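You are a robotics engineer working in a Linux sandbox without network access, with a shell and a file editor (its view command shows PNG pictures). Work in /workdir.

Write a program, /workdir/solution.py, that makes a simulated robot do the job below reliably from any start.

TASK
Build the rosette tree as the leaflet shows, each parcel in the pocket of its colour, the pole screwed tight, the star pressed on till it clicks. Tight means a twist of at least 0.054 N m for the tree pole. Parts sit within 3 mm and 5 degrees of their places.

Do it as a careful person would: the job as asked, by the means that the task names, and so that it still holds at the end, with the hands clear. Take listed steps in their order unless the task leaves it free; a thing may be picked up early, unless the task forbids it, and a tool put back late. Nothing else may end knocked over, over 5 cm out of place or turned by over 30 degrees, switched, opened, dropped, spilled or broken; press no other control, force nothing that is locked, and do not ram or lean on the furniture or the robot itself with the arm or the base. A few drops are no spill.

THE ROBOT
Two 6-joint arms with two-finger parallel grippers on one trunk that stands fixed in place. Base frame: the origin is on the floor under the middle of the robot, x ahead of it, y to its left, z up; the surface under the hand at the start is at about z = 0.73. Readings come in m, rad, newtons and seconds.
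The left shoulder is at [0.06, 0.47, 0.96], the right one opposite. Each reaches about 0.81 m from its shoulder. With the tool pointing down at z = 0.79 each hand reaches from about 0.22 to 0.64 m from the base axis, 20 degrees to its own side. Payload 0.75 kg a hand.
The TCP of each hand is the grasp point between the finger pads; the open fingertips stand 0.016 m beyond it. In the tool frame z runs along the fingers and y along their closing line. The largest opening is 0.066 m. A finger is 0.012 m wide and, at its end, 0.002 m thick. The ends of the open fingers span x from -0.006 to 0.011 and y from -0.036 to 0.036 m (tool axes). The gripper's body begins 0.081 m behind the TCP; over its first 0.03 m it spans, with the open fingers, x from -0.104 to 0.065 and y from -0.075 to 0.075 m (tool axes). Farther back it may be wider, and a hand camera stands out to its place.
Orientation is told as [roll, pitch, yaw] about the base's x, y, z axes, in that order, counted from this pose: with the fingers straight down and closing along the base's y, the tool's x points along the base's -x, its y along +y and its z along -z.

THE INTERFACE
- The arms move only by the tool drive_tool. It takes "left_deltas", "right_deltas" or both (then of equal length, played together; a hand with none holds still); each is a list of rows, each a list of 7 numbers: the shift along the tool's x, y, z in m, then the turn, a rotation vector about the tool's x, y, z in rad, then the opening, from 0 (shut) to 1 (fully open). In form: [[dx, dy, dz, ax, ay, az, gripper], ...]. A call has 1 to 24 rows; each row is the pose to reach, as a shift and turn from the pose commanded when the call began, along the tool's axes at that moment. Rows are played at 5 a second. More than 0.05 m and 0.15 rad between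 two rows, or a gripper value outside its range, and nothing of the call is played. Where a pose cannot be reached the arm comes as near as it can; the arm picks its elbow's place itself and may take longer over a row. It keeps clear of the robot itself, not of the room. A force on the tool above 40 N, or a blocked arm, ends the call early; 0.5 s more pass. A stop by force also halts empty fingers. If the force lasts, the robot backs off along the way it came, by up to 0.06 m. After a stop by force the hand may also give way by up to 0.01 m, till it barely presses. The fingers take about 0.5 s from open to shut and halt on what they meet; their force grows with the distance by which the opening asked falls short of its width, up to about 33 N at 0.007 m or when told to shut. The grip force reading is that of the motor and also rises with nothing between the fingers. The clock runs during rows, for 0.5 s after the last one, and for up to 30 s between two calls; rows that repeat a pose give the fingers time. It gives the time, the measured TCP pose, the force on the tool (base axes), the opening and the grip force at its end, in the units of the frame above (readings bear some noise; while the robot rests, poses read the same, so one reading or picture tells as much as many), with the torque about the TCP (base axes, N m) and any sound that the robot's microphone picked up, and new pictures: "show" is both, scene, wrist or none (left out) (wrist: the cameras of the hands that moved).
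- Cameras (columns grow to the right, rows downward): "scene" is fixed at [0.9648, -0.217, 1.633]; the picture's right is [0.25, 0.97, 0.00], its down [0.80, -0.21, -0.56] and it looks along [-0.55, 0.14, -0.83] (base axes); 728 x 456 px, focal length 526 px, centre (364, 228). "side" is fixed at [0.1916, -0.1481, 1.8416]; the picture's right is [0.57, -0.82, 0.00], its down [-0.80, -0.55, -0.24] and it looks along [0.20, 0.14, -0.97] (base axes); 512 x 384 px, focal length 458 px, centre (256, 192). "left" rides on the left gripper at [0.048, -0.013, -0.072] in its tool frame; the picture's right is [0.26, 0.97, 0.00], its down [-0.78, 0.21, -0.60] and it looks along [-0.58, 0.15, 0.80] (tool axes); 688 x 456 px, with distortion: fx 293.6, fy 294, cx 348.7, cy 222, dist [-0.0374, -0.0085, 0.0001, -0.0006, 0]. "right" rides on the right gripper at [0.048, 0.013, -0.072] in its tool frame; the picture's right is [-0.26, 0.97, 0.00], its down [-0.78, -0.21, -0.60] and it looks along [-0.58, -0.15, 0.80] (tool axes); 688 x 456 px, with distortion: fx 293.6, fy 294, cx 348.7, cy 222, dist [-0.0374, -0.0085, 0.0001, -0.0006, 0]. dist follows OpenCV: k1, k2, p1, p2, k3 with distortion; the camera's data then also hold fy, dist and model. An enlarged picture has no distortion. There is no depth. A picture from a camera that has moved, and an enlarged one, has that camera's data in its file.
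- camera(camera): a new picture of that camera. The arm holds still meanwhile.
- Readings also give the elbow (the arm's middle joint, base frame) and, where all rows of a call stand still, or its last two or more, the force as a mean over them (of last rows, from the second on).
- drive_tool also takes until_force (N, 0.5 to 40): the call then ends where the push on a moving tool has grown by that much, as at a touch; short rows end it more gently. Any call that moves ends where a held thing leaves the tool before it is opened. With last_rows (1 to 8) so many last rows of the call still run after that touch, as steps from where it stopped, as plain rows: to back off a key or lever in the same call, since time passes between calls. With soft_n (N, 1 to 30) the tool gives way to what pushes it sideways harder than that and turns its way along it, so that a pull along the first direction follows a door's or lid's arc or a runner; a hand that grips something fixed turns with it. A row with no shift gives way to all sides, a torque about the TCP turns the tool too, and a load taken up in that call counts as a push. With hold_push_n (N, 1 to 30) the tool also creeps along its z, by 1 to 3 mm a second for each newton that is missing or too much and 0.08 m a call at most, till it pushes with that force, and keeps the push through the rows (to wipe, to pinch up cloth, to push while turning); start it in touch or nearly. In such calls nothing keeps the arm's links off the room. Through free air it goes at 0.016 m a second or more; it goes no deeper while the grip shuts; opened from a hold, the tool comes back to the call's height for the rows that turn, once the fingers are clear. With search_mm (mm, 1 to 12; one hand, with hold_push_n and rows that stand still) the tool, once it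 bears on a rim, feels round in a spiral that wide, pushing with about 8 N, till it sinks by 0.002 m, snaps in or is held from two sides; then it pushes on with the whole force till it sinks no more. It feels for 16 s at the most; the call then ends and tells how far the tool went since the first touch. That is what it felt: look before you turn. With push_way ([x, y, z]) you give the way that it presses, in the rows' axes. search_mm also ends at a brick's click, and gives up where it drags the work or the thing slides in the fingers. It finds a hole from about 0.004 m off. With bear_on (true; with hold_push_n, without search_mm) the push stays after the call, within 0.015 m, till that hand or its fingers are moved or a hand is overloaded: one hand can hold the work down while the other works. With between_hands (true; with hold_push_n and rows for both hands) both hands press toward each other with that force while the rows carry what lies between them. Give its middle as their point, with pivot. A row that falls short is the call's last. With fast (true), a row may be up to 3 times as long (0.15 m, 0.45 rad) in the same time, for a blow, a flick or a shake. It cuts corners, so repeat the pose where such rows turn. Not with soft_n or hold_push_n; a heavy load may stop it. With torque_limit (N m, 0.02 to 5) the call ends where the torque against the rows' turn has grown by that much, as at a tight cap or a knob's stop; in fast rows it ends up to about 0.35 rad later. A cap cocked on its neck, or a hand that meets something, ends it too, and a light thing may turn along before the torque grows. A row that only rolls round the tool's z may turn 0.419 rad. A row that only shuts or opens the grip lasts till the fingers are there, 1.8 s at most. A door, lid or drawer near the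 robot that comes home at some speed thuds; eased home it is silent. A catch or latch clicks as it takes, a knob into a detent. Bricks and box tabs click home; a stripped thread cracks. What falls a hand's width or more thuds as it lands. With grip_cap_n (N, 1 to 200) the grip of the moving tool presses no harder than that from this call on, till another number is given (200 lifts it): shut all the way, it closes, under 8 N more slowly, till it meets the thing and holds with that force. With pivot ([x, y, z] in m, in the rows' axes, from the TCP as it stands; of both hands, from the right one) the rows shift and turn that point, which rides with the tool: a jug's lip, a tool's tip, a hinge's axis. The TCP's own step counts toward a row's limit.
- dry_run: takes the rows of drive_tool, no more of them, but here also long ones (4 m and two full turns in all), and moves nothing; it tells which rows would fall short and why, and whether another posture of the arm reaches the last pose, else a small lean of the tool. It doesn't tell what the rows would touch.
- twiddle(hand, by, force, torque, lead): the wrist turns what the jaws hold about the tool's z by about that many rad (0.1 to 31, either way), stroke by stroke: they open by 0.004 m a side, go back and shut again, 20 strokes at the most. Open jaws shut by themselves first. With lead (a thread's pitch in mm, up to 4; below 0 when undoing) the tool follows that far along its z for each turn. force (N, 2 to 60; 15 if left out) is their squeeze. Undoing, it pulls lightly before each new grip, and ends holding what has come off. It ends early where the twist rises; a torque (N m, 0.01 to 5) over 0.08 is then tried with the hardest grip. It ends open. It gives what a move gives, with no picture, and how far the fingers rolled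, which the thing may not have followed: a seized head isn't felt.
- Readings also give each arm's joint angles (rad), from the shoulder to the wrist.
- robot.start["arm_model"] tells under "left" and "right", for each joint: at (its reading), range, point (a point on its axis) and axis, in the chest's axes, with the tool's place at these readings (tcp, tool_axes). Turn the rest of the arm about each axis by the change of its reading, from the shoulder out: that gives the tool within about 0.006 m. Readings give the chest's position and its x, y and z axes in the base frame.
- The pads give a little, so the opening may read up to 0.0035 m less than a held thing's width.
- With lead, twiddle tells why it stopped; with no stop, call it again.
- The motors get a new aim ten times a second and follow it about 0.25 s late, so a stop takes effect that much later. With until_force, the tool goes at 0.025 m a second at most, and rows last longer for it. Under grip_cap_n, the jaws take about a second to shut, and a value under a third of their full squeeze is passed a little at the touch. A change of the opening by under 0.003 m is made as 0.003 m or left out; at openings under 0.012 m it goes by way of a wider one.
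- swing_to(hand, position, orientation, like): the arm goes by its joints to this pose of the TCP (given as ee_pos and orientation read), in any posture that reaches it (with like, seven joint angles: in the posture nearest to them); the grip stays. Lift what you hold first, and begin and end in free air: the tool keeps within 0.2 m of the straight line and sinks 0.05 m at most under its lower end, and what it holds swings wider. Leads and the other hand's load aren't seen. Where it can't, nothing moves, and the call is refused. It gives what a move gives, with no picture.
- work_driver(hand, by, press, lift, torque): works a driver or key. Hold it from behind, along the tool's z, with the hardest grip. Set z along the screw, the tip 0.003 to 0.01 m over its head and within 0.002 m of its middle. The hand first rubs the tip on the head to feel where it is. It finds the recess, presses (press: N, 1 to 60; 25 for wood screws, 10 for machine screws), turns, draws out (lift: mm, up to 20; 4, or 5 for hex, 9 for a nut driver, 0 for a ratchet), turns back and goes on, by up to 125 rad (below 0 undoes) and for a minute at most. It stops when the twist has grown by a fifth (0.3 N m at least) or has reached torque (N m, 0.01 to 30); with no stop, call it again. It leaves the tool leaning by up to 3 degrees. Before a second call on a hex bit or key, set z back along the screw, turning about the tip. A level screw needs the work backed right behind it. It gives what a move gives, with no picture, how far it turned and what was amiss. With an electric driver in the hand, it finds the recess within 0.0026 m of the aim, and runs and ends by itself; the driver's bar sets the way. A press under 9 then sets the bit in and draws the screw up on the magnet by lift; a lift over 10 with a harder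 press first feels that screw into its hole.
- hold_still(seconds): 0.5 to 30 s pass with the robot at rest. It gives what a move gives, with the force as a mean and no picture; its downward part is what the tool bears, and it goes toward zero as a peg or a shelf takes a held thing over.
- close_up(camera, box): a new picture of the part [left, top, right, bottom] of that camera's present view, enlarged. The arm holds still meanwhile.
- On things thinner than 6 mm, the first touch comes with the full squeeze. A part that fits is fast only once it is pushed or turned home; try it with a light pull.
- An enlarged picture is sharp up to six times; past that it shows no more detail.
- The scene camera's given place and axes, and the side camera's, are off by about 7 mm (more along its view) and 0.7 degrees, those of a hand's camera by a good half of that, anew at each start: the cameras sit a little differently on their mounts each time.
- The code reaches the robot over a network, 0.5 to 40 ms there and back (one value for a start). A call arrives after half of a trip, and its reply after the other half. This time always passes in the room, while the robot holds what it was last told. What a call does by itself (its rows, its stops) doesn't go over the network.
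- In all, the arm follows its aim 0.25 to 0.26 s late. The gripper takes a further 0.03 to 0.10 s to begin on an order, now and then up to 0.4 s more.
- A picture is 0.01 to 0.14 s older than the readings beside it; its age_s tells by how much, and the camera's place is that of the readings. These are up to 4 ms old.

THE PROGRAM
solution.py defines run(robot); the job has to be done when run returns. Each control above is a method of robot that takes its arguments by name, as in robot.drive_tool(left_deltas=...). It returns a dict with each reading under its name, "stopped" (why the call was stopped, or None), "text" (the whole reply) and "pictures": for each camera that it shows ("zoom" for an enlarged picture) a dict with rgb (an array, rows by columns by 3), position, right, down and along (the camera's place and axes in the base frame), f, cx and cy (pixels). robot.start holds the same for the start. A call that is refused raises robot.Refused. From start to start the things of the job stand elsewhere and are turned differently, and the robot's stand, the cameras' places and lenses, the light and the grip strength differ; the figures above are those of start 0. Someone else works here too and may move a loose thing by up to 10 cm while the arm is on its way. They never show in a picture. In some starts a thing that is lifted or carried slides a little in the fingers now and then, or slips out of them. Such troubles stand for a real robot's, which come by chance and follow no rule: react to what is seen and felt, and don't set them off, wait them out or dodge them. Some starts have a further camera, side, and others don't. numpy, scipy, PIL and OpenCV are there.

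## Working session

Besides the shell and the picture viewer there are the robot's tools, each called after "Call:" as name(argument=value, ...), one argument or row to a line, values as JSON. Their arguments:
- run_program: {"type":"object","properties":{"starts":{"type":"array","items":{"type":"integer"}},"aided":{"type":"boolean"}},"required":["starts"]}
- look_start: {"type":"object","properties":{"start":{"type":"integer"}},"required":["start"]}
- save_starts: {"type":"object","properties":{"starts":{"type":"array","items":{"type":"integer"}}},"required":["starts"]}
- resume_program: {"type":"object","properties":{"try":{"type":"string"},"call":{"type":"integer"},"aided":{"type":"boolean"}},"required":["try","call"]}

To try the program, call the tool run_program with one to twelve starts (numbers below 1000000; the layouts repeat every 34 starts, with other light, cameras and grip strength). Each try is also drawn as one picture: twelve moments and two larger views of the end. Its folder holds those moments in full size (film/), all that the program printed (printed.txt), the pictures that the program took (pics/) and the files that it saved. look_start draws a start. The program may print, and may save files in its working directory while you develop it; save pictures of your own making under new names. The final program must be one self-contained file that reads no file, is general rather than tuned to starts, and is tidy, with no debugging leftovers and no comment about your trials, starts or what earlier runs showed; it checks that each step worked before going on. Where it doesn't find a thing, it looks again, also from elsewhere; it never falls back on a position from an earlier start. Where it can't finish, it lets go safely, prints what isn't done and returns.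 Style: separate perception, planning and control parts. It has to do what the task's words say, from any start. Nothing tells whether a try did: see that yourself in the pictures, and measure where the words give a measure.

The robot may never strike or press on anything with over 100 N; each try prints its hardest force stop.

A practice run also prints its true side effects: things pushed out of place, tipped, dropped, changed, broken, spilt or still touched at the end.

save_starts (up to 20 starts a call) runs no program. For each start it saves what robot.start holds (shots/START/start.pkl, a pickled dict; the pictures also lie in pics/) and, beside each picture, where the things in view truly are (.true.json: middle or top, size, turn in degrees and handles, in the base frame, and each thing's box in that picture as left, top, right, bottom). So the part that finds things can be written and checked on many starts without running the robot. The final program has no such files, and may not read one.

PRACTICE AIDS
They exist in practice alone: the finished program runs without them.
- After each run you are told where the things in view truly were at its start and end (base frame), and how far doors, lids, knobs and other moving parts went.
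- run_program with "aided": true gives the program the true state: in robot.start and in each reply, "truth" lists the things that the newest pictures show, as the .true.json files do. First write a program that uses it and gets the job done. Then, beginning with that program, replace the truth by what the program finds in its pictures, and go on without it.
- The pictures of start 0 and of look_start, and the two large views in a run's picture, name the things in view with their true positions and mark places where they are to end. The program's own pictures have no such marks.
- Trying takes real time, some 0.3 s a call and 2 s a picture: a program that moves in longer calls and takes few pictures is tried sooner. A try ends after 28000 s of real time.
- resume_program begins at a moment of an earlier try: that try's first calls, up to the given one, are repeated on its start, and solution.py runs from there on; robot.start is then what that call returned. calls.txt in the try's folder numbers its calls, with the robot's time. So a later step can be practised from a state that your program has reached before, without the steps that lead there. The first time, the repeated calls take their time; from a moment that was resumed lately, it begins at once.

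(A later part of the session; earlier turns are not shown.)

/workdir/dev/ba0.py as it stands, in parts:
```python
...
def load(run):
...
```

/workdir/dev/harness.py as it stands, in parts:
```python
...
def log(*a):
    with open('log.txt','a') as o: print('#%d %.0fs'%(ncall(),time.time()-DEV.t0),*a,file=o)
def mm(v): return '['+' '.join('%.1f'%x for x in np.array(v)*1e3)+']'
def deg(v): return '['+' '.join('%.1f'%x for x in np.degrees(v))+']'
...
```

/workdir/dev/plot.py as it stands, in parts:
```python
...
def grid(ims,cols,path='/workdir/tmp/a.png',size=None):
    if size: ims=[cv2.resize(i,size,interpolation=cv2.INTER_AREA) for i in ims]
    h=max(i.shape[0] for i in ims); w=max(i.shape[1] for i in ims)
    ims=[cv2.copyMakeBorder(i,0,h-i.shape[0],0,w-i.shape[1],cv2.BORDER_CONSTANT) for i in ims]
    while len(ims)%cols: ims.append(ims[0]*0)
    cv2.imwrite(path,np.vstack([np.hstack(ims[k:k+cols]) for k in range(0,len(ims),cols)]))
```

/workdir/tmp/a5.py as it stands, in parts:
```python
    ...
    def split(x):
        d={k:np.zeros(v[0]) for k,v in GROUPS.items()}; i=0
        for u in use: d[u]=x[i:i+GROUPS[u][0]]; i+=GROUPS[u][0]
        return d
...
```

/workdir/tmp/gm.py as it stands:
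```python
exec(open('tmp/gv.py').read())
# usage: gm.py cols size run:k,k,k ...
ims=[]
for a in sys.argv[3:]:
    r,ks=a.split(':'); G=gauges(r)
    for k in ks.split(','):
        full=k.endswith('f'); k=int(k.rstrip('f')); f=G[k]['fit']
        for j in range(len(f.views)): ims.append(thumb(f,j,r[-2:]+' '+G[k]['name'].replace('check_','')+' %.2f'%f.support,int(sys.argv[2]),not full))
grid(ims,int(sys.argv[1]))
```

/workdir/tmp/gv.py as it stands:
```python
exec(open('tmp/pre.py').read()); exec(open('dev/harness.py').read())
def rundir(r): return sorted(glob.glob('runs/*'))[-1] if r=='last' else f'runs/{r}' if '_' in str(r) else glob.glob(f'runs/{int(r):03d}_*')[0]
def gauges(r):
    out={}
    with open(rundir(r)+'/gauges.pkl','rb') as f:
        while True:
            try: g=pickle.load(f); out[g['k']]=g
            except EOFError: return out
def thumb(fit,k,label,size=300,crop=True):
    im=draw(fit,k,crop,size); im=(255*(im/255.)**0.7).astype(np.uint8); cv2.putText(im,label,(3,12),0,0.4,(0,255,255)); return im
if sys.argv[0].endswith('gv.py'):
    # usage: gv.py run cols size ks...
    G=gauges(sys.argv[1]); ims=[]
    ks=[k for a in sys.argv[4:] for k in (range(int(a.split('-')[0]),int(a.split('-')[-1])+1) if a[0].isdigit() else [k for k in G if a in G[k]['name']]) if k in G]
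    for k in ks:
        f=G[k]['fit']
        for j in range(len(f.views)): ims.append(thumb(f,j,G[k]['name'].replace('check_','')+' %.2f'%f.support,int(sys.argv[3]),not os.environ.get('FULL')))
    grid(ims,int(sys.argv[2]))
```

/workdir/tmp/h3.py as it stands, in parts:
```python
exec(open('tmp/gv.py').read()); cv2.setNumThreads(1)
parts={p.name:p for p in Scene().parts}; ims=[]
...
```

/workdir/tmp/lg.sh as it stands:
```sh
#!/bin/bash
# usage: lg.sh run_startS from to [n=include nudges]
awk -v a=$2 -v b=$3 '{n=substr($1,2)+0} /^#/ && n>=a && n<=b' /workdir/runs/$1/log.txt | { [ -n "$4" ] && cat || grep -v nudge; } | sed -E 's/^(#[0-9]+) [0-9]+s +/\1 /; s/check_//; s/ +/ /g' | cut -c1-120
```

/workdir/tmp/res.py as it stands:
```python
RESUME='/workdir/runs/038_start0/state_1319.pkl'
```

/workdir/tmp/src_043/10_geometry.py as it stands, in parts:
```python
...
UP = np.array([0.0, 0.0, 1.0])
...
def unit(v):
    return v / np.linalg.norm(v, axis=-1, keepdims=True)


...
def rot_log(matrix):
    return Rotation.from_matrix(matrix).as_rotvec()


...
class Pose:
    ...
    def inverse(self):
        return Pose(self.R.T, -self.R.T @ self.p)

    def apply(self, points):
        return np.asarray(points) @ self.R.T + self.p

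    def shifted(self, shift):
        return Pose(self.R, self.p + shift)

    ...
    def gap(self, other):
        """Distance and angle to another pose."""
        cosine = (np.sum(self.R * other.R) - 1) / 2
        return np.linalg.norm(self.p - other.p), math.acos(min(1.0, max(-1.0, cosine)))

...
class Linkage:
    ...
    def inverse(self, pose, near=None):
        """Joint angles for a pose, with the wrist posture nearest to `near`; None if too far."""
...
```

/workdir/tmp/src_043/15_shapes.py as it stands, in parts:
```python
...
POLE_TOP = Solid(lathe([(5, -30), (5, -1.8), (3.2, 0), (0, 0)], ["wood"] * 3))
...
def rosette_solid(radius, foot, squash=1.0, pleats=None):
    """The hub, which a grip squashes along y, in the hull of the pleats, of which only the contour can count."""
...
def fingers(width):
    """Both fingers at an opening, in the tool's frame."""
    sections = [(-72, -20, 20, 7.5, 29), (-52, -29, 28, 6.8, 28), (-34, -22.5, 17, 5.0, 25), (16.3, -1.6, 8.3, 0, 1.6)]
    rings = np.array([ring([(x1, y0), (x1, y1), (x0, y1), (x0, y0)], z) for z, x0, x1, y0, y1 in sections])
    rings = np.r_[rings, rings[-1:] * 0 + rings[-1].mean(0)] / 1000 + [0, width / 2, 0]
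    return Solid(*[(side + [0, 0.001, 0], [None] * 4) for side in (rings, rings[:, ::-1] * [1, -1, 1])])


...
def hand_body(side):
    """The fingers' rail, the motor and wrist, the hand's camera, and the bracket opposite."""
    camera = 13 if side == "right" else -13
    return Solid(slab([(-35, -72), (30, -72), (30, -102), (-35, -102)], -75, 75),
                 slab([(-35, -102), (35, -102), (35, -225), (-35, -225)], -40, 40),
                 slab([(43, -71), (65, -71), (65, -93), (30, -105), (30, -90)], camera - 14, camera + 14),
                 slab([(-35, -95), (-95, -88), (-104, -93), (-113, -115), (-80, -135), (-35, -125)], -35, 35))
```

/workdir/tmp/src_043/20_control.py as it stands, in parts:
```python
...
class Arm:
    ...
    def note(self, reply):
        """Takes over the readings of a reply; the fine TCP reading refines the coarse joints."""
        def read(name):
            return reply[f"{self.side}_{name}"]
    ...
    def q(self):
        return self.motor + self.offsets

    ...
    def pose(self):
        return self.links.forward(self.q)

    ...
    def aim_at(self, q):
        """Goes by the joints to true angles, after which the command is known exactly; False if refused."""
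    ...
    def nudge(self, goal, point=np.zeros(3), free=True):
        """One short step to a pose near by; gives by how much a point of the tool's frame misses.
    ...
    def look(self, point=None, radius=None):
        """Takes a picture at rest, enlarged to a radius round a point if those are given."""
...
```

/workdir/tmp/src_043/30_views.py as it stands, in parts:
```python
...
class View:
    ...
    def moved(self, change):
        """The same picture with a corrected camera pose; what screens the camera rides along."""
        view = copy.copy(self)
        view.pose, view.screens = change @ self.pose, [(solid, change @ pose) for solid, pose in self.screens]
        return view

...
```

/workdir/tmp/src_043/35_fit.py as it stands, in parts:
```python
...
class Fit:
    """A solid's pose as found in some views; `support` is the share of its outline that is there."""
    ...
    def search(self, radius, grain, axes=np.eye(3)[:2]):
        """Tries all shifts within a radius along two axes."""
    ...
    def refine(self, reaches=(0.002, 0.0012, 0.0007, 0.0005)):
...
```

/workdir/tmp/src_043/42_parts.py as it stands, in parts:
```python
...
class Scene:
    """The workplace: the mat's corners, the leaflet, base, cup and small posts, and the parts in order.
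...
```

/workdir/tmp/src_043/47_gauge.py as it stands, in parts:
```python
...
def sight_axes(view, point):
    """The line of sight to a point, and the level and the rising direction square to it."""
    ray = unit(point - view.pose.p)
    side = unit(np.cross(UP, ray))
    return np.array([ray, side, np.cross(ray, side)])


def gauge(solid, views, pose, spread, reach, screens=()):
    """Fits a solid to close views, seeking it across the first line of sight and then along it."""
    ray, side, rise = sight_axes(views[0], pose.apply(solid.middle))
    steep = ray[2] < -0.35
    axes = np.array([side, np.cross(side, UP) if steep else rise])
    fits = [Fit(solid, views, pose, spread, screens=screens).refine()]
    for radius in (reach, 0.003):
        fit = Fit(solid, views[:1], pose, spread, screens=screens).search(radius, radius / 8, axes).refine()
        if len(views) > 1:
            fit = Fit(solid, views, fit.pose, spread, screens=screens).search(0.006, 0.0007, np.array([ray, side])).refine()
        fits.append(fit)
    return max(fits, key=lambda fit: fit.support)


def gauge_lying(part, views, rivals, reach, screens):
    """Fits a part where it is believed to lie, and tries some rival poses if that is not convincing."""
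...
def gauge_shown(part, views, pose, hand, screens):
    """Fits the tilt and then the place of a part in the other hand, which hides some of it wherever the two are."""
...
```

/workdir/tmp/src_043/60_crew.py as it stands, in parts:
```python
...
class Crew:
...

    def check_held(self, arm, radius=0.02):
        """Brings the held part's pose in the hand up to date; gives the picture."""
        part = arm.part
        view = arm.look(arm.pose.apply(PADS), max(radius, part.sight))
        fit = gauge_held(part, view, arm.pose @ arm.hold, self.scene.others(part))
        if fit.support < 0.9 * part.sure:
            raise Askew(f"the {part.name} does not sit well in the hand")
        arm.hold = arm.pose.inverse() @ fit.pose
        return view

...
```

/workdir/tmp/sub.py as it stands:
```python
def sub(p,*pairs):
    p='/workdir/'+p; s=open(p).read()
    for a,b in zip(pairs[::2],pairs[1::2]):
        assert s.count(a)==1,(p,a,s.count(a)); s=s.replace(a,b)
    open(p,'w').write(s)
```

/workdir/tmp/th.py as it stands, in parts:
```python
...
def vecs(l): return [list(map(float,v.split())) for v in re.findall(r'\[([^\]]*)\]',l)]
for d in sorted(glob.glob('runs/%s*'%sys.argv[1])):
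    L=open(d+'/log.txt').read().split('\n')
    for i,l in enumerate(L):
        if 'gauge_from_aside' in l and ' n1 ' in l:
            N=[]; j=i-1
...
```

```bash
cd /workdir && cat > tmp/t1.py <<'EOF'
exec(open('tmp/gv.py').read()); cv2.setNumThreads(1)
C=[]
for d in sorted(glob.glob('runs/%s*'%sys.argv[1])):
    r=d[5:]; G=gauges(r); L=open(d+'/log.txt').read().split('\n')
    for i,l in enumerate(L):
        if 'gauge_from_aside' in l and ' n1 ' in l:
            k=int(l.split()[2][1:]); nxt=next((x for x in L[i+1:i+4] if 'TROUBLE' in x),''); out='FORCE' if 'force' in nxt else 'T:'+nxt[-12:] if nxt else ''
            a1,a2,g,v=(G[k-j] for j in (3,2,1,0))
            hand,screens=g['a']; hand2=v['a'][0]
            C.append(dict(r=r,k=k,name=l.split()[4].replace('_',' '),out=out,raw=[a1['fit'].views[0],a2['fit'].views[0]],top=a1['pose'],ascr=a1['a'][2],held=g['pose'],tool=hand[0][1],w=2*np.abs(hand[0][0].quads[...,1]-0.001).min(),
               screens=screens,verdict=v['fit'].views[0],held2=v['pose'],tool2=hand2[0][1],old=(a1['fit'].pose,a2['fit'].pose,g['fit'].pose,v['fit'].pose)))
pickle.dump(C,open('tmp/thr.pkl','wb')); print(len(C))
EOF
OMP_NUM_THREADS=1 python3 tmp/t1.py 043; ls -la tmp/thr.pkl
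cat > tmp/t2.py <<'EOF'
exec(open('tmp/gv.py').read()); cv2.setNumThreads(1)
# anchors only
C=pickle.load(open('tmp/thr.pkl','rb')); S=[]; ims=[]
for c in C:
    for j,v in enumerate(c['raw']):
        f=gauge(POLE_TOP,[v],c['top'],[0.004]*3+[0.01]*3,0.014,c['ascr']); S.append(f.support)
        d=sight_axes(v,c['top'].p)@(f.pose.p-c['old'][j].p)
        if f.support<0.6 or np.abs(d[1:]).max()>0.0004: print(c['r'][-1],c['k'],j,'%.2f'%f.support,mm(d),c['out'],end=' | '); ims.append(thumb(f,0,'%s %d %.2f'%(c['r'][-1],c['k'],f.support),160))
print(np.mean(S),np.percentile(S,[0,5,25,50])); grid(ims,12)
EOF
cat > tmp/e.py <<'EOF'
exec(open('tmp/sub.py').read())
sub('src/47_gauge.py','''    for radius in (reach, 0.003):
        fit = Fit(solid, views[:1], pose, spread, screens=screens).search(radius, radius / 8, axes).refine()
''','''    for radii in ([reach], [0.003], [reach, 0.004]):
        fit = Fit(solid, views[:1], pose, spread, screens=screens)
        for radius in radii:
            fit.search(radius, radius / 8, axes).refine()
''')
EOF
python3 tmp/e.py; OMP_NUM_THREADS=1 python3 tmp/t2.py
```

```text
73
-rw-r--r-- 1 agent agent 99882859 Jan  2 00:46 tmp/thr.pkl
4 65 0 0.79 [0.6 -0.0 -3.9] T:nto the pole | 4 146 1 0.86 [0.8 -0.0 -1.9] FORCE | 4 172 1 0.69 [0.8 -0.0 -3.0] FORCE | 4 193 1 0.70 [0.5 0.0 -3.0]  | 4 218 1 0.72 [0.4 -0.0 -1.0]  | 4 226 0 0.54 [0.3 0.0 0.0]  | 5 208 0 0.58 [0.0 0.0 -0.0] T:nto the pole | 5 213 0 0.56 [-0.0 0.0 0.0] T: on the pole | 7 138 0 0.71 [9.8 -0.0 3.9]  | 7 189 0 0.60 [-0.2 -0.0 -0.0]  | 9 101 0 0.47 [0.1 0.0 -0.0]  | 9 135 0 0.47 [-0.1 -0.0 0.0]  | 9 167 0 0.56 [-0.2 -0.0 -0.0]  | 9 177 0 0.45 [-0.4 -0.0 -0.0]  | 0.8141444865439553 [0.4524 0.6037 0.7728 0.8402]
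```

View /workdir/tmp/a.png

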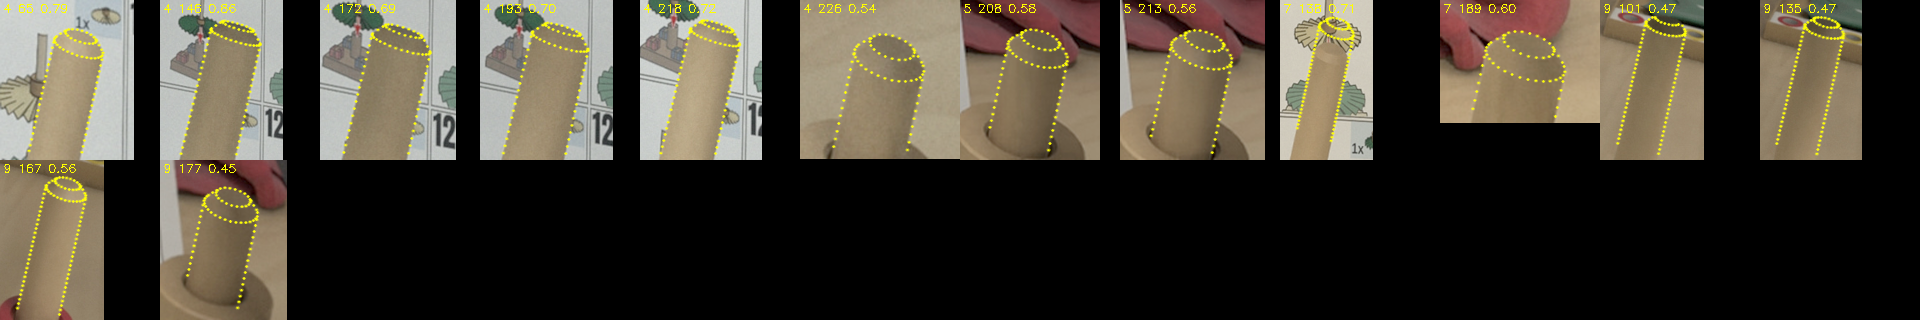

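```bash
cd /workdir && cat > tmp/e.py <<'EOF'
exec(open('tmp/sub.py').read())
sub('src/47_gauge.py','''    return max(fits, key=lambda fit: fit.support)


def gauge_lying''','''    return max(fits, key=lambda fit: fit.support - 0.15 * (pose.gap(fit.pose)[0] / reach) ** 2)


def gauge_lying''')
EOF
python3 tmp/e.py; cat > tmp/t3.py <<'EOF'
exec(open('tmp/gv.py').read()); cv2.setNumThreads(1)
C=pickle.load(open('tmp/thr.pkl','rb')); parts={p.name:p for p in Scene().parts}
sel=sys.argv[1].split(','); SQ=[float(x) for x in sys.argv[2].split(',')] if len(sys.argv)>2 else [None]
for c in C:
    if not any(a==str(c['k']) or a in c['name'] for a in sel): continue
    part=parts[c['name']]; top=c['top']; side='left' if c['raw'][0].side=='right' else 'right'; body=hand_body(side)
    V=[v.moved(top@gauge(POLE_TOP,[v],top,[0.004]*3+[0.01]*3,0.014,c['ascr']).pose.inverse()) for v in c['raw']]
    hand=[(fingers(c['w']),c['tool']),(body,c['tool'])]; hand2=[(fingers(c['w']),c['tool2']),(body,c['tool2'])]
    row=[]
    for sq in SQ:
        if sq:
            rank=["giant","huge","large","medium","small","little","tiny"].index(part.size); part.gripped=rosette_solid(68-7.2*rank,24-0.6*rank,sq)
        f=gauge_shown(part,V,c['held'],hand,c['screens'])
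        row.append('%.2f %s'%(f.support,mm((f.pose.apply(part.tip)-c['old'][2].apply(part.tip))@np.array([np.cross(c['tool'].R[:,1],UP),c['tool'].R[:,1]]).T)))
    ang=[round(np.degrees(math.acos(abs(unit((v.pose.p-top.p)*[1,1,0])@c['tool'].R[:,1])))) for v in V]
    print(c['r'][-1],c['k'],c['name'][:9].ljust(9),'w%.1f'%(c['w']*1e3),ang,*row,c['out'],flush=True)
EOF
OMP_NUM_THREADS=1 python3 tmp/t3.py rosette 0.9,0.95,1.0
```

```text
4 82 giant gre w19.4 [63, 7] 0.64 [0.0 -0.0] 0.63 [0.0 0.5] 0.55 [0.1 0.9] 
4 98 huge crea w20.9 [68, 4] 0.87 [0.0 0.0] 0.87 [-0.1 0.5] 0.85 [-0.1 0.9] 
4 114 large gre w18.2 [63, 7] 0.70 [0.0 0.1] 0.62 [0.1 0.5] 0.53 [0.1 1.1] 
4 130 medium cr w19.0 [78, 7] 0.70 [-0.0 0.0] 0.70 [0.1 0.5] 0.68 [0.1 1.0] 
4 146 small gre w19.8 [67, 5] 0.81 [0.1 0.2] 0.84 [0.0 0.7] 0.84 [-0.0 1.1] FORCE
4 155 small gre w20.1 [5, 67] 0.57 [2.0 0.9] 0.61 [0.3 0.5] 0.54 [0.0 0.9] T:nto the pole
4 172 small gre w20.1 [68, 4] 0.93 [0.1 0.0] 0.96 [0.1 0.5] 0.96 [0.1 0.9] FORCE
4 188 little cr w18.6 [63, 22] 0.79 [0.1 -0.1] 0.66 [0.2 0.4] 0.64 [0.3 0.7] T: in the hand
4 193 little cr w21.3 [68, 4] 0.92 [0.2 0.0] 0.92 [0.2 0.5] 0.87 [0.2 0.9] 
4 218 tiny gree w18.2 [22, 49] 0.80 [0.0 0.1] 0.59 [0.1 0.5] 0.66 [0.1 0.8] 
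5 89 giant gre w20.8 [85, 3] 0.71 [0.0 -0.0] 0.73 [-0.0 0.0] 0.75 [-0.1 -1.0] 
5 105 huge crea w19.1 [68, 17] 0.73 [0.2 -0.1] 0.79 [0.1 0.4] 0.34 [-0.8 -3.0] 
5 121 large gre w19.5 [68, 17] 0.64 [0.0 -0.0] 0.70 [0.1 0.5] 0.64 [0.2 0.9] 
5 137 medium cr w20.1 [46, 39] 0.72 [0.0 -0.0] 0.79 [0.0 -0.3] 0.66 [0.0 -0.7] 
5 153 small gre w20.1 [68, 17] 0.63 [0.0 0.0] 0.67 [0.1 0.4] 0.68 [0.2 0.8] T: in the hand
5 158 small gre w20.1 [47, 39] 0.96 [0.0 0.0] 0.91 [-0.0 0.3] 0.98 [-0.1 0.7] 
5 179 little cr w19.5 [47, 39] 0.97 [-0.0 -0.0] 0.90 [0.0 -0.4] 0.87 [0.1 -0.7] 
5 200 tiny gree w19.5 [39, 32] 0.70 [-0.0 -0.1] 0.97 [0.0 0.2] 0.69 [-0.0 0.4] 
6 76 giant gre w19.3 [65, 7] 0.85 [0.0 -0.0] 0.78 [-0.1 0.4] 0.78 [0.0 -0.5] FORCE
6 105 giant gre w19.4 [65, 7] 0.60 [-0.0 0.3] 0.63 [-0.0 0.4] 0.63 [-0.1 0.5] FORCE
7 73 giant gre w20.7 [65, 8] 0.50 [-0.0 0.0] 0.69 [-0.0 0.4] 0.70 [-0.1 0.9] T: in the hand
7 82 giant gre w19.6 [65, 9] 0.86 [-0.0 0.0] 0.88 [-0.1 0.5] 0.83 [-0.2 1.1] 
7 98 huge crea w20.2 [65, 8] 0.72 [-0.1 0.1] 0.72 [-0.1 0.6] 0.70 [-0.2 1.0] 
7 114 large gre w19.3 [65, 9] 0.74 [-0.1 0.0] 0.72 [-0.1 0.5] 0.71 [-0.2 1.0] 
7 130 medium cr w20.2 [64, 8] 0.74 [0.0 -0.1] 0.73 [-0.0 0.4] 0.70 [-0.1 0.9] 
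7 146 small gre w19.3 [65, 8] 0.75 [0.0 -0.1] 0.71 [-0.1 0.4] 0.69 [-0.2 0.9] 
7 162 little cr w20.2 [65, 8] 0.92 [-0.0 0.0] 0.90 [-0.1 0.5] 0.62 [-0.2 1.0] 
7 179 tiny gree w16.2 [37, 20] 0.68 [-0.0 -0.0] 0.60 [-0.0 0.2] 0.50 [-0.1 0.4] 
9 69 giant gre w19.5 [84, 2] 0.85 [0.0 -0.1] 0.86 [-0.1 -0.6] 0.87 [-0.1 -1.1] 
9 85 huge crea w18.2 [76, 12] 0.92 [0.0 0.0] 0.92 [-0.2 0.6] 0.89 [-0.3 1.1] 
9 101 large gre w19.8 [75, 3] 0.60 [-0.0 0.0] 0.65 [-0.0 0.1] 0.50 [0.0 1.0] 
9 117 medium cr w19.2 [61, 39] 0.67 [-0.0 -0.0] 0.65 [0.1 -0.4] 0.58 [0.2 -0.8] 
9 135 small gre w19.5 [74, 2] 0.74 [-0.1 0.0] 0.70 [-0.0 0.6] 0.79 [-0.0 0.7] 
9 151 little cr w19.8 [61, 39] 0.64 [-0.0 -0.0] 0.61 [0.1 -0.4] 0.58 [0.1 -0.8] 
9 167 tiny gree w19.5 [61, 12] 0.64 [0.0 0.0] 0.71 [-0.0 0.5] 0.65 [-0.1 0.9] 
```

```bash
cd /workdir && cat > tmp/t4.py <<'EOF'
exec(open('tmp/gv.py').read()); cv2.setNumThreads(1)
ims=[]; N=["giant","huge","large","medium","small","little","tiny"]
for r in ['043_start4','043_start6','043_start9']:
    for k,g in gauges(r).items():
        w=g['name'].split()
        if w[1]=='check_held' and 'rosette' in w[2] and g['fit'].support>0.5:
            f=g['fit']; v=f.views[0]; rank=N.index(w[2].split('_')[0]); R=[]
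            for sq in (0.8,0.84,0.88,0.92,0.96,1.0):
                S=rosette_solid(68-7.2*rank,24-0.6*rank,sq)
                R.append(Fit(S,[v],f.pose,[0.001]*3+[0.01]*3,screens=f.screens[0]).refine())
            b=max(range(6),key=lambda i:R[i].support)
            print(r[-1],k,rank,'w%.1f'%(v.width*1e3),np.round([x.support for x in R],2))
            if len(ims)<12: ims.append(thumb(R[b],0,'%d sq%.2f w%.1f'%(k,0.8+0.04*b,v.width*1e3),320))
grid(ims,6)
EOF
OMP_NUM_THREADS=1 python3 tmp/t4.py
```

```text
4 74 0 w19.8 [0.63 0.71 0.72 0.67 0.73 0.64]
4 78 0 w19.4 [0.65 0.73 0.79 0.83 0.78 0.75]
4 94 1 w20.9 [0.49 0.52 0.64 0.71 0.79 0.82]
4 110 2 w18.2 [0.64 0.77 0.81 0.76 0.7  0.65]
4 126 3 w19.0 [0.55 0.53 0.68 0.73 0.66 0.55]
4 142 4 w19.8 [0.55 0.58 0.74 0.75 0.6  0.57]
4 151 4 w20.1 [0.54 0.56 0.58 0.57 0.61 0.71]
4 160 4 w20.1 [0.49 0.53 0.53 0.52 0.53 0.76]
4 168 4 w20.1 [0.45 0.48 0.59 0.63 0.68 0.75]
4 184 5 w18.6 [0.49 0.6  0.72 0.69 0.6  0.49]
4 189 5 w21.3 [0.45 0.48 0.54 0.59 0.63 0.6 ]
4 214 6 w18.2 [0.48 0.6  0.71 0.68 0.6  0.52]
6 68 0 w19.1 [0.43 0.53 0.56 0.69 0.62 0.53]
6 72 0 w19.3 [0.6  0.68 0.69 0.76 0.69 0.69]
6 97 0 w19.3 [0.61 0.62 0.6  0.77 0.71 0.62]
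6 101 0 w19.4 [0.62 0.58 0.82 0.89 0.73 0.71]
9 65 0 w19.5 [0.56 0.61 0.69 0.74 0.72 0.66]
9 81 1 w18.2 [0.58 0.6  0.68 0.56 0.63 0.61]
9 97 2 w19.8 [0.58 0.67 0.59 0.69 0.65 0.68]
9 113 3 w19.2 [0.52 0.53 0.63 0.77 0.73 0.68]
9 131 4 w19.5 [0.54 0.66 0.84 0.78 0.72 0.58]
9 147 5 w19.8 [0.53 0.53 0.56 0.64 0.72 0.73]
9 163 6 w19.5 [0.53 0.6  0.78 0.82 0.72 0.66]
```

View /workdir/tmp/a.png

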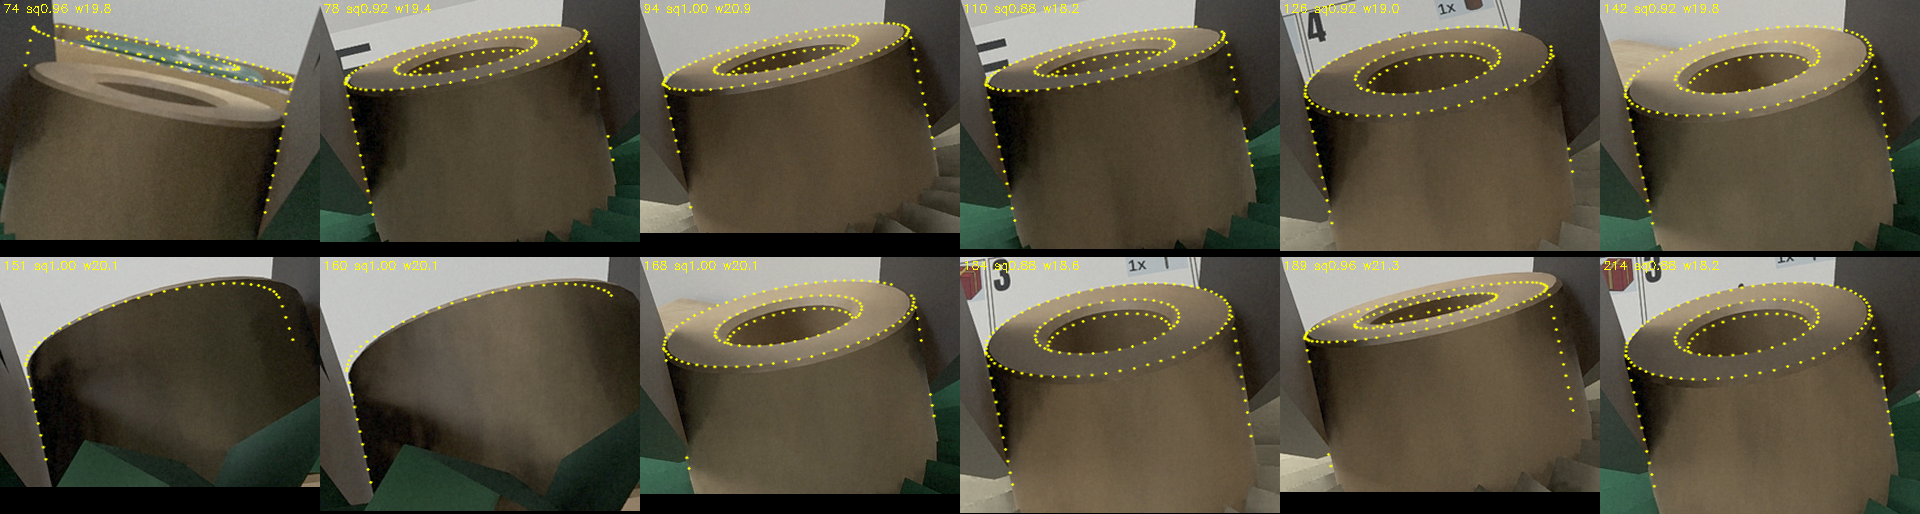

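```bash
cd /workdir && cat dev/resume.sh; sed -n '626,640p' runs/043_start6/calls.txt | tr '\n' ';'; sed -n '626,632p' runs/043_start6/calls.log | cut -c1-60
cat > dev/exp1.py <<'EOF'
def run(robot):
    b=pickle.load(open('/workdir/runs/043_start6/state_600.pkl','rb'))[0]
    arm=b.arms['right']; w=b.arms['left']
    for a in (arm,w): a.robot=robot; a.note(robot.start); a.rested=True
    arm.aim_at(arm.q); top=b.scene.pole.pose; start=arm.pose
    print('q',arm.q.round(2),'tip-top',mm((arm.pose@arm.hold).apply(arm.part.tip)-top.p))
    ims=[]
    for k in range(9):
        v=w.look(top.p,0.06); ims.append(v.rgb[::-1,::-1,::-1])
        m=arm.nudge(start.shifted(-0.004*(k+1)*UP),free=False)
        print(k,mm(arm.pose.p-start.p),deg(rot_log(arm.pose.R@start.R.T)),arm.force,arm.width)
    cv2.imwrite('strip.png',np.vstack([np.hstack([cv2.resize(i,(600,400)) for i in ims[j:j+3]]) for j in (0,3,6)]))
EOF
cat dev/build.sh; cp -r src tmp/src_tmp
```

```text
#!/bin/bash
# usage: resume.sh run call [more dev files]
cd /workdir; f=$(ls /workdir/runs/$(printf %03d $1)_*/state_$2.pkl | head -1); echo "RESUME='$f'" > tmp/res.py; shift; shift
dev/build.sh dev/harness.py tmp/res.py "$@"; echo $f
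626 865.4 s drive_tool;627 866.4 s drive_tool;628 867.3 s drive_tool;629 868.2 s drive_tool;630 868.2 s close_up;631 870.6 s drive_tool;632 871.3 s swing_to;633 872.4 s drive_tool;634 874.0 s swing_to;635 875.6 s swing_to;636 876.6 s swing_to;637 877.4 s drive_tool;638 877.4 s close_up;639 878.6 s drive_tool;640 881.1 s swing_to;#626 drive_tool {'right_deltas': 2} | t: 865.4 ; right joint
#627 drive_tool {'right_deltas': 2} | t: 866.4 ; right joint
#628 drive_tool {'right_deltas': 2} | t: 867.3 ; right joint
#629 drive_tool {'right_deltas': 1} | t: 868.2 ; right joint
#630 close_up {'camera': 'left', 'box': [257, 17, 438, 138]}
#631 drive_tool {'right_deltas': 16} | t: 870.6 ; right join
#632 swing_to {'hand': 'right', 'position': [0.5293101453027
#!/bin/bash
# usage: build.sh [dev files...]
cd /workdir
python3 - "$@" <<'P'
import glob,sys
parts=[open(f).read().strip('\n') for f in sorted(glob.glob('src/*.py'))]
if len(sys.argv)>1: parts+=[open('dev/devtools.py').read()]+[open(f).read() for f in sys.argv[1:]]
open('solution.py','w').write('\n\n\n'.join(parts)+'\n')
P
python3 -m py_compile solution.py
```

```bash
cd /workdir && dev/build.sh dev/harness.py dev/exp1.py
```

```text
(no output)
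```

Call:
resume_program(
  try="043_start6",
  call=629,
)

```text
start 6: the program ran to its end; ended at 877 s after 19 calls; force stops 0; side effects: tr rosette is still touched; tr rosette does not stay where it was left; picture: runs/044_start6/film.png
truly, at the start (base frame, m): red toy parcel middle [0.413, -0.203, 0.751], turned -59.0 degrees; blue toy parcel middle [0.379, -0.14, 0.751], turned 172.0 degrees; red toy parcel middle [0.325, -0.133, 0.751], turned 25.0 degrees; blue toy parcel middle [0.345, -0.203, 0.751], turned -112.0 degrees; tree trunk middle [0.62, -0.057, 0.764], turned -116.0 degrees; giant green rosette middle [0.611, 0.173, 0.751], turned -107.0 degrees; red spacer bead middle [0.443, 0.131, 0.744], turned 127.0 degrees; huge cream rosette middle [0.504, -0.478, 0.751], turned 0.0 degrees; red spacer bead middle [0.384, 0.17, 0.744], turned 82.0 degrees; large green rosette middle [0.498, -0.331, 0.75], turned 127.0 degrees; red spacer bead middle [0.316, 0.179, 0.744], turned 52.0 degrees; medium cream rosette middle [0.492, -0.01, 0.75], turned -90.0 degrees; red spacer bead middle [0.392, -0.056, 0.744], turned -126.0 degrees; small green rosette middle [0.391, -0.501, 0.75], turned -91.0 degrees; red spacer bead middle [0.616, -0.112, 0.744], turned 28.0 degrees; little cream rosette middle [0.459, 0.214, 0.745], turned -73.0 degrees
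truly, at the end (base frame, m): red toy parcel middle [0.487, -0.124, 0.765], turned 179.0 degrees; blue toy parcel middle [0.559, -0.125, 0.765], turned 179.0 degrees; red toy parcel middle [0.558, -0.196, 0.765], turned -91.0 degrees; blue toy parcel middle [0.486, -0.195, 0.765], turned -90.0 degrees; tree trunk middle [0.521, -0.16, 0.786], turned -67.0 degrees; giant green rosette middle [0.523, -0.159, 0.987], turned 170.0 degrees; red spacer bead middle [0.443, 0.131, 0.744], turned 127.0 degrees; huge cream rosette middle [0.504, -0.478, 0.751], turned 0.0 degrees; red spacer bead middle [0.384, 0.17, 0.744], turned 82.0 degrees; large green rosette middle [0.498, -0.331, 0.75], turned 127.0 degrees; red spacer bead middle [0.316, 0.179, 0.744], turned 52.0 degrees; medium cream rosette middle [0.492, -0.01, 0.75], turned -90.0 degrees; red spacer bead middle [0.392, -0.056, 0.744], turned -126.0 degrees; small green rosette middle [0.391, -0.501, 0.75], turned -92.0 degrees; red spacer bead middle [0.348, 0.075, 0.744], turned 71.0 degrees; little cream rosette middle [0.459, 0.215, 0.745], turned -73.0 degrees
q [ 0.42  0.29  1.64  0.93  0.61 -1.25] tip-top [-0.2 0.9 -4.4]
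0 [0.6 3.0 -3.3] [0.3 -0.0 -0.1] [ 2.3 -0.6  7. ] 0.0197
1 [1.1 2.9 -3.7] [0.7 -0.2 -0.2] [-1.8  0.1  8.3] 0.0202
2 [1.3 3.0 -4.0] [0.9 -0.5 -0.0] [ 3.5  2.  11.7] 0.0203
3 [1.4 3.0 -4.3] [1.2 -0.7 -0.1] [ 3.7  2.3 15. ] 0.0204
4 [1.7 3.0 -4.8] [1.4 -1.0 -0.3] [ 5.7  2.7 17.5] 0.0205
5 [1.1 2.7 -6.9] [1.3 -1.4 -0.2] [ 2.7  0.2 16.4] 0.0203
6 [1.3 3.1 -7.2] [1.5 -1.6 -0.3] [ 3.   0.5 18.5] 0.0203
7 [1.3 3.3 -7.3] [1.7 -1.8 -0.2] [-1.  -0.9 19.8] 0.0203
8 [1.5 3.4 -7.5] [2.0 -2.1 -0.2] [ 1.2  0.  23.3] 0.0203
```

```bash
cd /workdir && ls runs | tail -3 && ls runs/044_start6
```

```text
043_start7
043_start9
044_start6
calls.txt
film
film.png
log.txt
pics
printed.txt
solution.py
strip.png
```

View /workdir/runs/044_start6/strip.png

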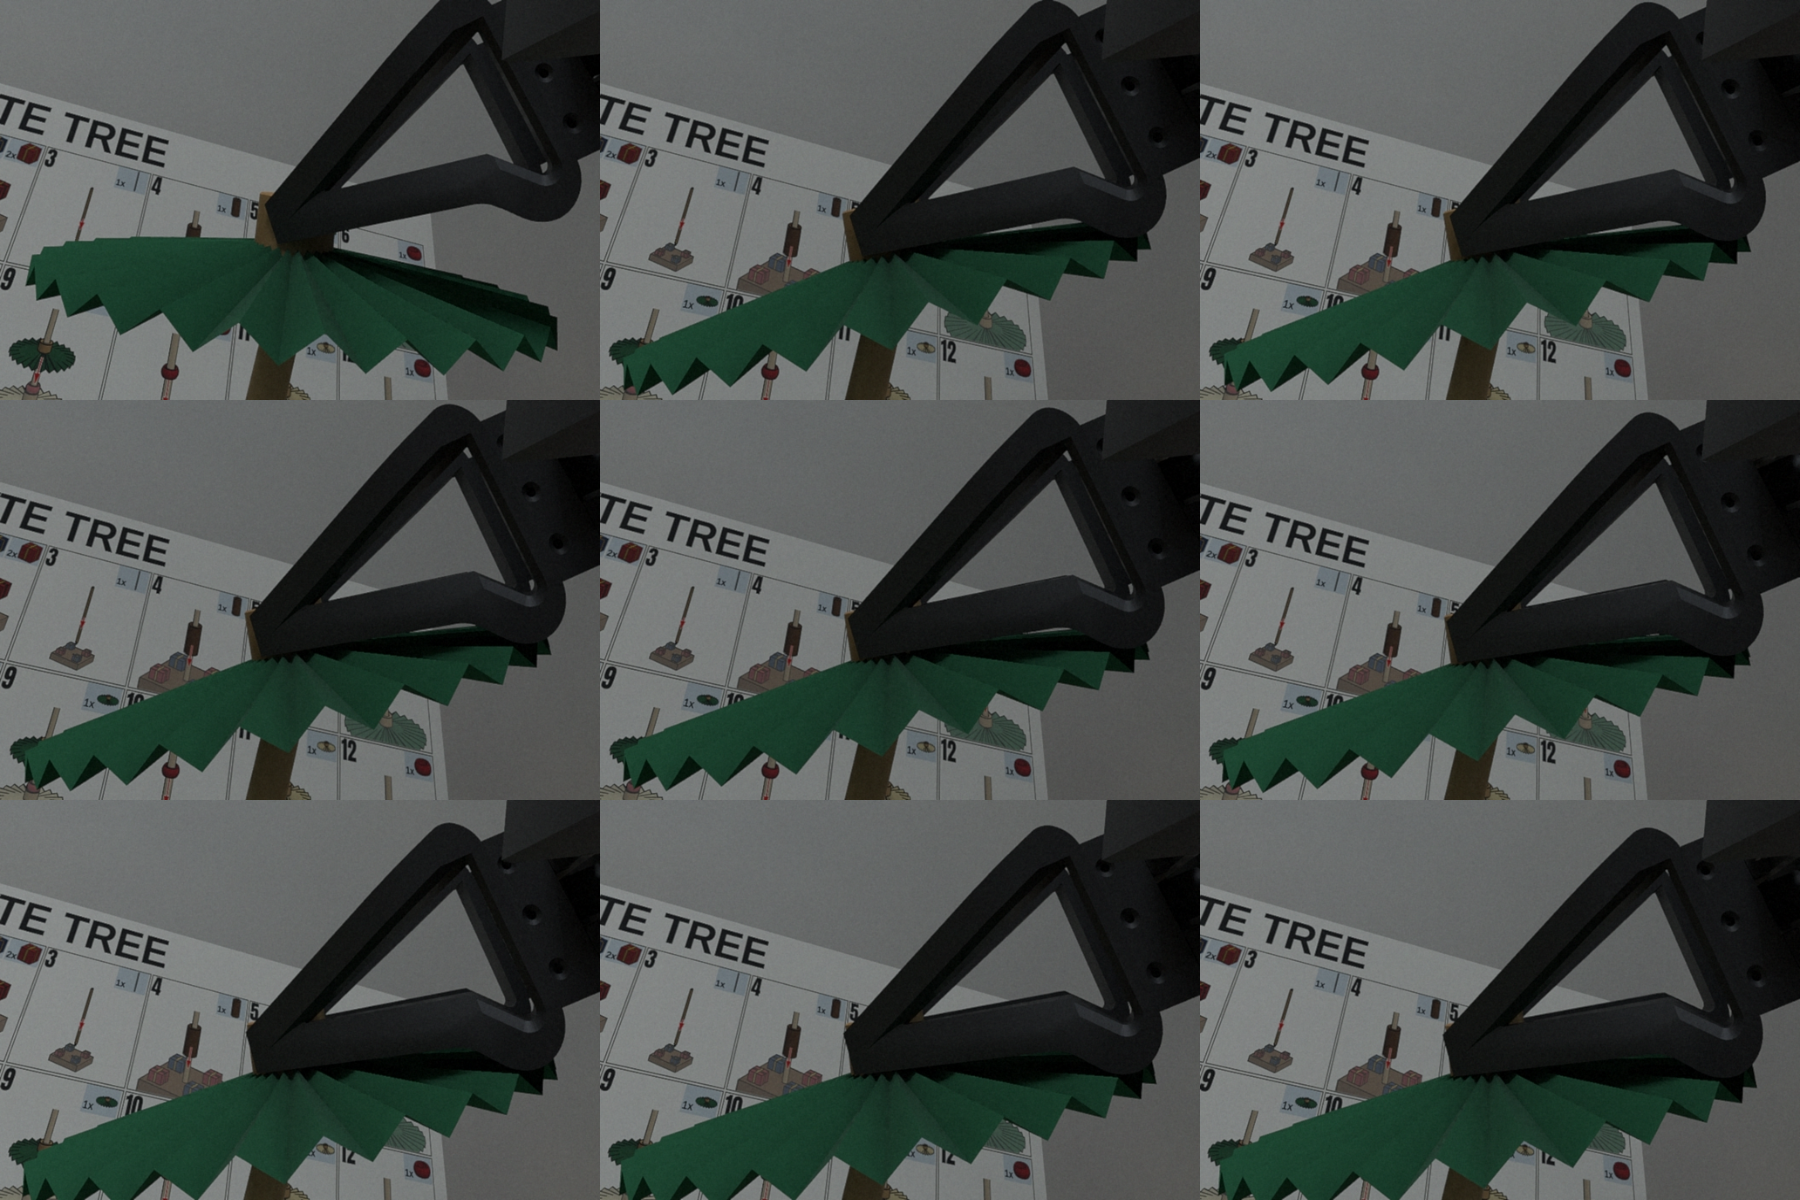

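```bash
cd /workdir && tmp/lg.sh 043_start5 1425 1600 n | cut -c1-105; python3 tmp/gm.py 6 320 043_start5:207f,208f,212f,213f,214f,166f,153f 043_start7:73f 043_start4:226f
```

```text
#1425 nudge [0.4 0.6 2.4] F [ 3.8 0. 14.7]
#1426 nudge [0.4 0.5 2.3] F [ 3.6 0.4 16.7]
#1427 nudge [0.4 0.6 2.2] F [ 7.2 3.8 19.1]
#1430 grip 0.0284 12.1
#1431 DELIVER gold star 5
#1438 g204 held gold_star n1 sup 0.81 d [-0.3 -1.0 -0.0] [-1.2 -0.4 -0.9]
#1448 g205 anchored POLE_TOP n1 sup 0.58 d [-0.4 1.5 -0.1] [-0.0 0.0 0.0]
#1448 g206 anchored POLE_TOP n1 sup 0.64 d [1.1 -2.2 -0.2] [0.1 0.0 0.0]
#1448 g207 gauge_from_aside gold_star n2 sup 0.71 d [-1.1 -0.1 -1.1] [-0.7 0.8 -0.2]
#1448 adopt shift [0.9 -0.1 1.1]
#1450 nudge [-0.3 -1.3 -1.6] F [ 7. 15.6 -5.9]
#1451 nudge [0.4 0.8 -7.0] F [ -7.7 -14.4 2. ]
#1452 nudge [0.4 0.2 0.4] F [ 9.6 15. -4.3]
#1453 nudge [0.4 0.3 -3.7] F [1.1 1. 5.3]
#1454 nudge [-0.6 -0.2 -0.7] F [ 3.5 5.4 -5.7]
#1455 nudge [0.5 0.1 1.3] F [ -7. -13.1 5.1]
#1457 g208 gauge_from_aside gold_star n1 sup 0.80 d [-0.3 -0.9 2.1] [-0.7 1.2 0.0]
#1457 adopt shift [0.0 0.8 -2.1]
#1457 TROUBLE the gold star does not go onto the pole
#1457 RECOVER
#1458 DELIVER gold star 4
#1463 g209 held gold_star n1 sup 0.76 d [-0.1 0.1 0.3] [0.4 -1.0 -0.1]
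#1472 g210 anchored POLE_TOP n1 sup 0.57 d [-0.1 1.2 -0.1] [-0.0 0.0 0.0]
#1472 g211 anchored POLE_TOP n1 sup 0.73 d [1.1 -2.3 -0.3] [0.1 -0.0 0.0]
#1472 g212 gauge_from_aside gold_star n2 sup 0.66 d [-1.5 0.6 0.5] [-0.6 1.4 -0.0]
#1472 adopt shift [1.2 -0.7 -0.5]
#1474 nudge [-0.3 -0.8 -0.5] F [-4.1 -7.8 -2.5]
#1475 nudge [0.1 1.2 -4.6] F [-4.2 -3.7 5. ]
#1476 nudge [-0.1 -0.8 0.1] F [ 8.3 13.5 -3.6]
#1477 nudge [-0.3 0.0 -0.3] F [1.6 8.9 0.9]
#1478 nudge [0.2 0.3 -1.5] F [-6.7 -8.2 3.1]
#1479 nudge [-0.1 0.5 0.5] F [-0.7 -4.1 5.9]
#1480 nudge [0.4 0.6 3.1] F [-3. -1.5 7.1]
#1482 g213 gauge_from_aside gold_star n1 sup 0.48 d [0.3 -1.3 -0.5] [-1.9 3.9 -1.2]
#1482 adopt shift [-1.1 1.0 0.6]
#1491 g214 star STAR n1 sup 0.28 d [-0.7 0.1 4.3] [-1.1 -0.9 -4.4]
#1491 TROUBLE the star is not on the pole
#1491 RECOVER
#1589 SURVEY missing: ['gold star']
#1589 TROUBLE there is no way to bring the gold star
#1589 RECOVER
```

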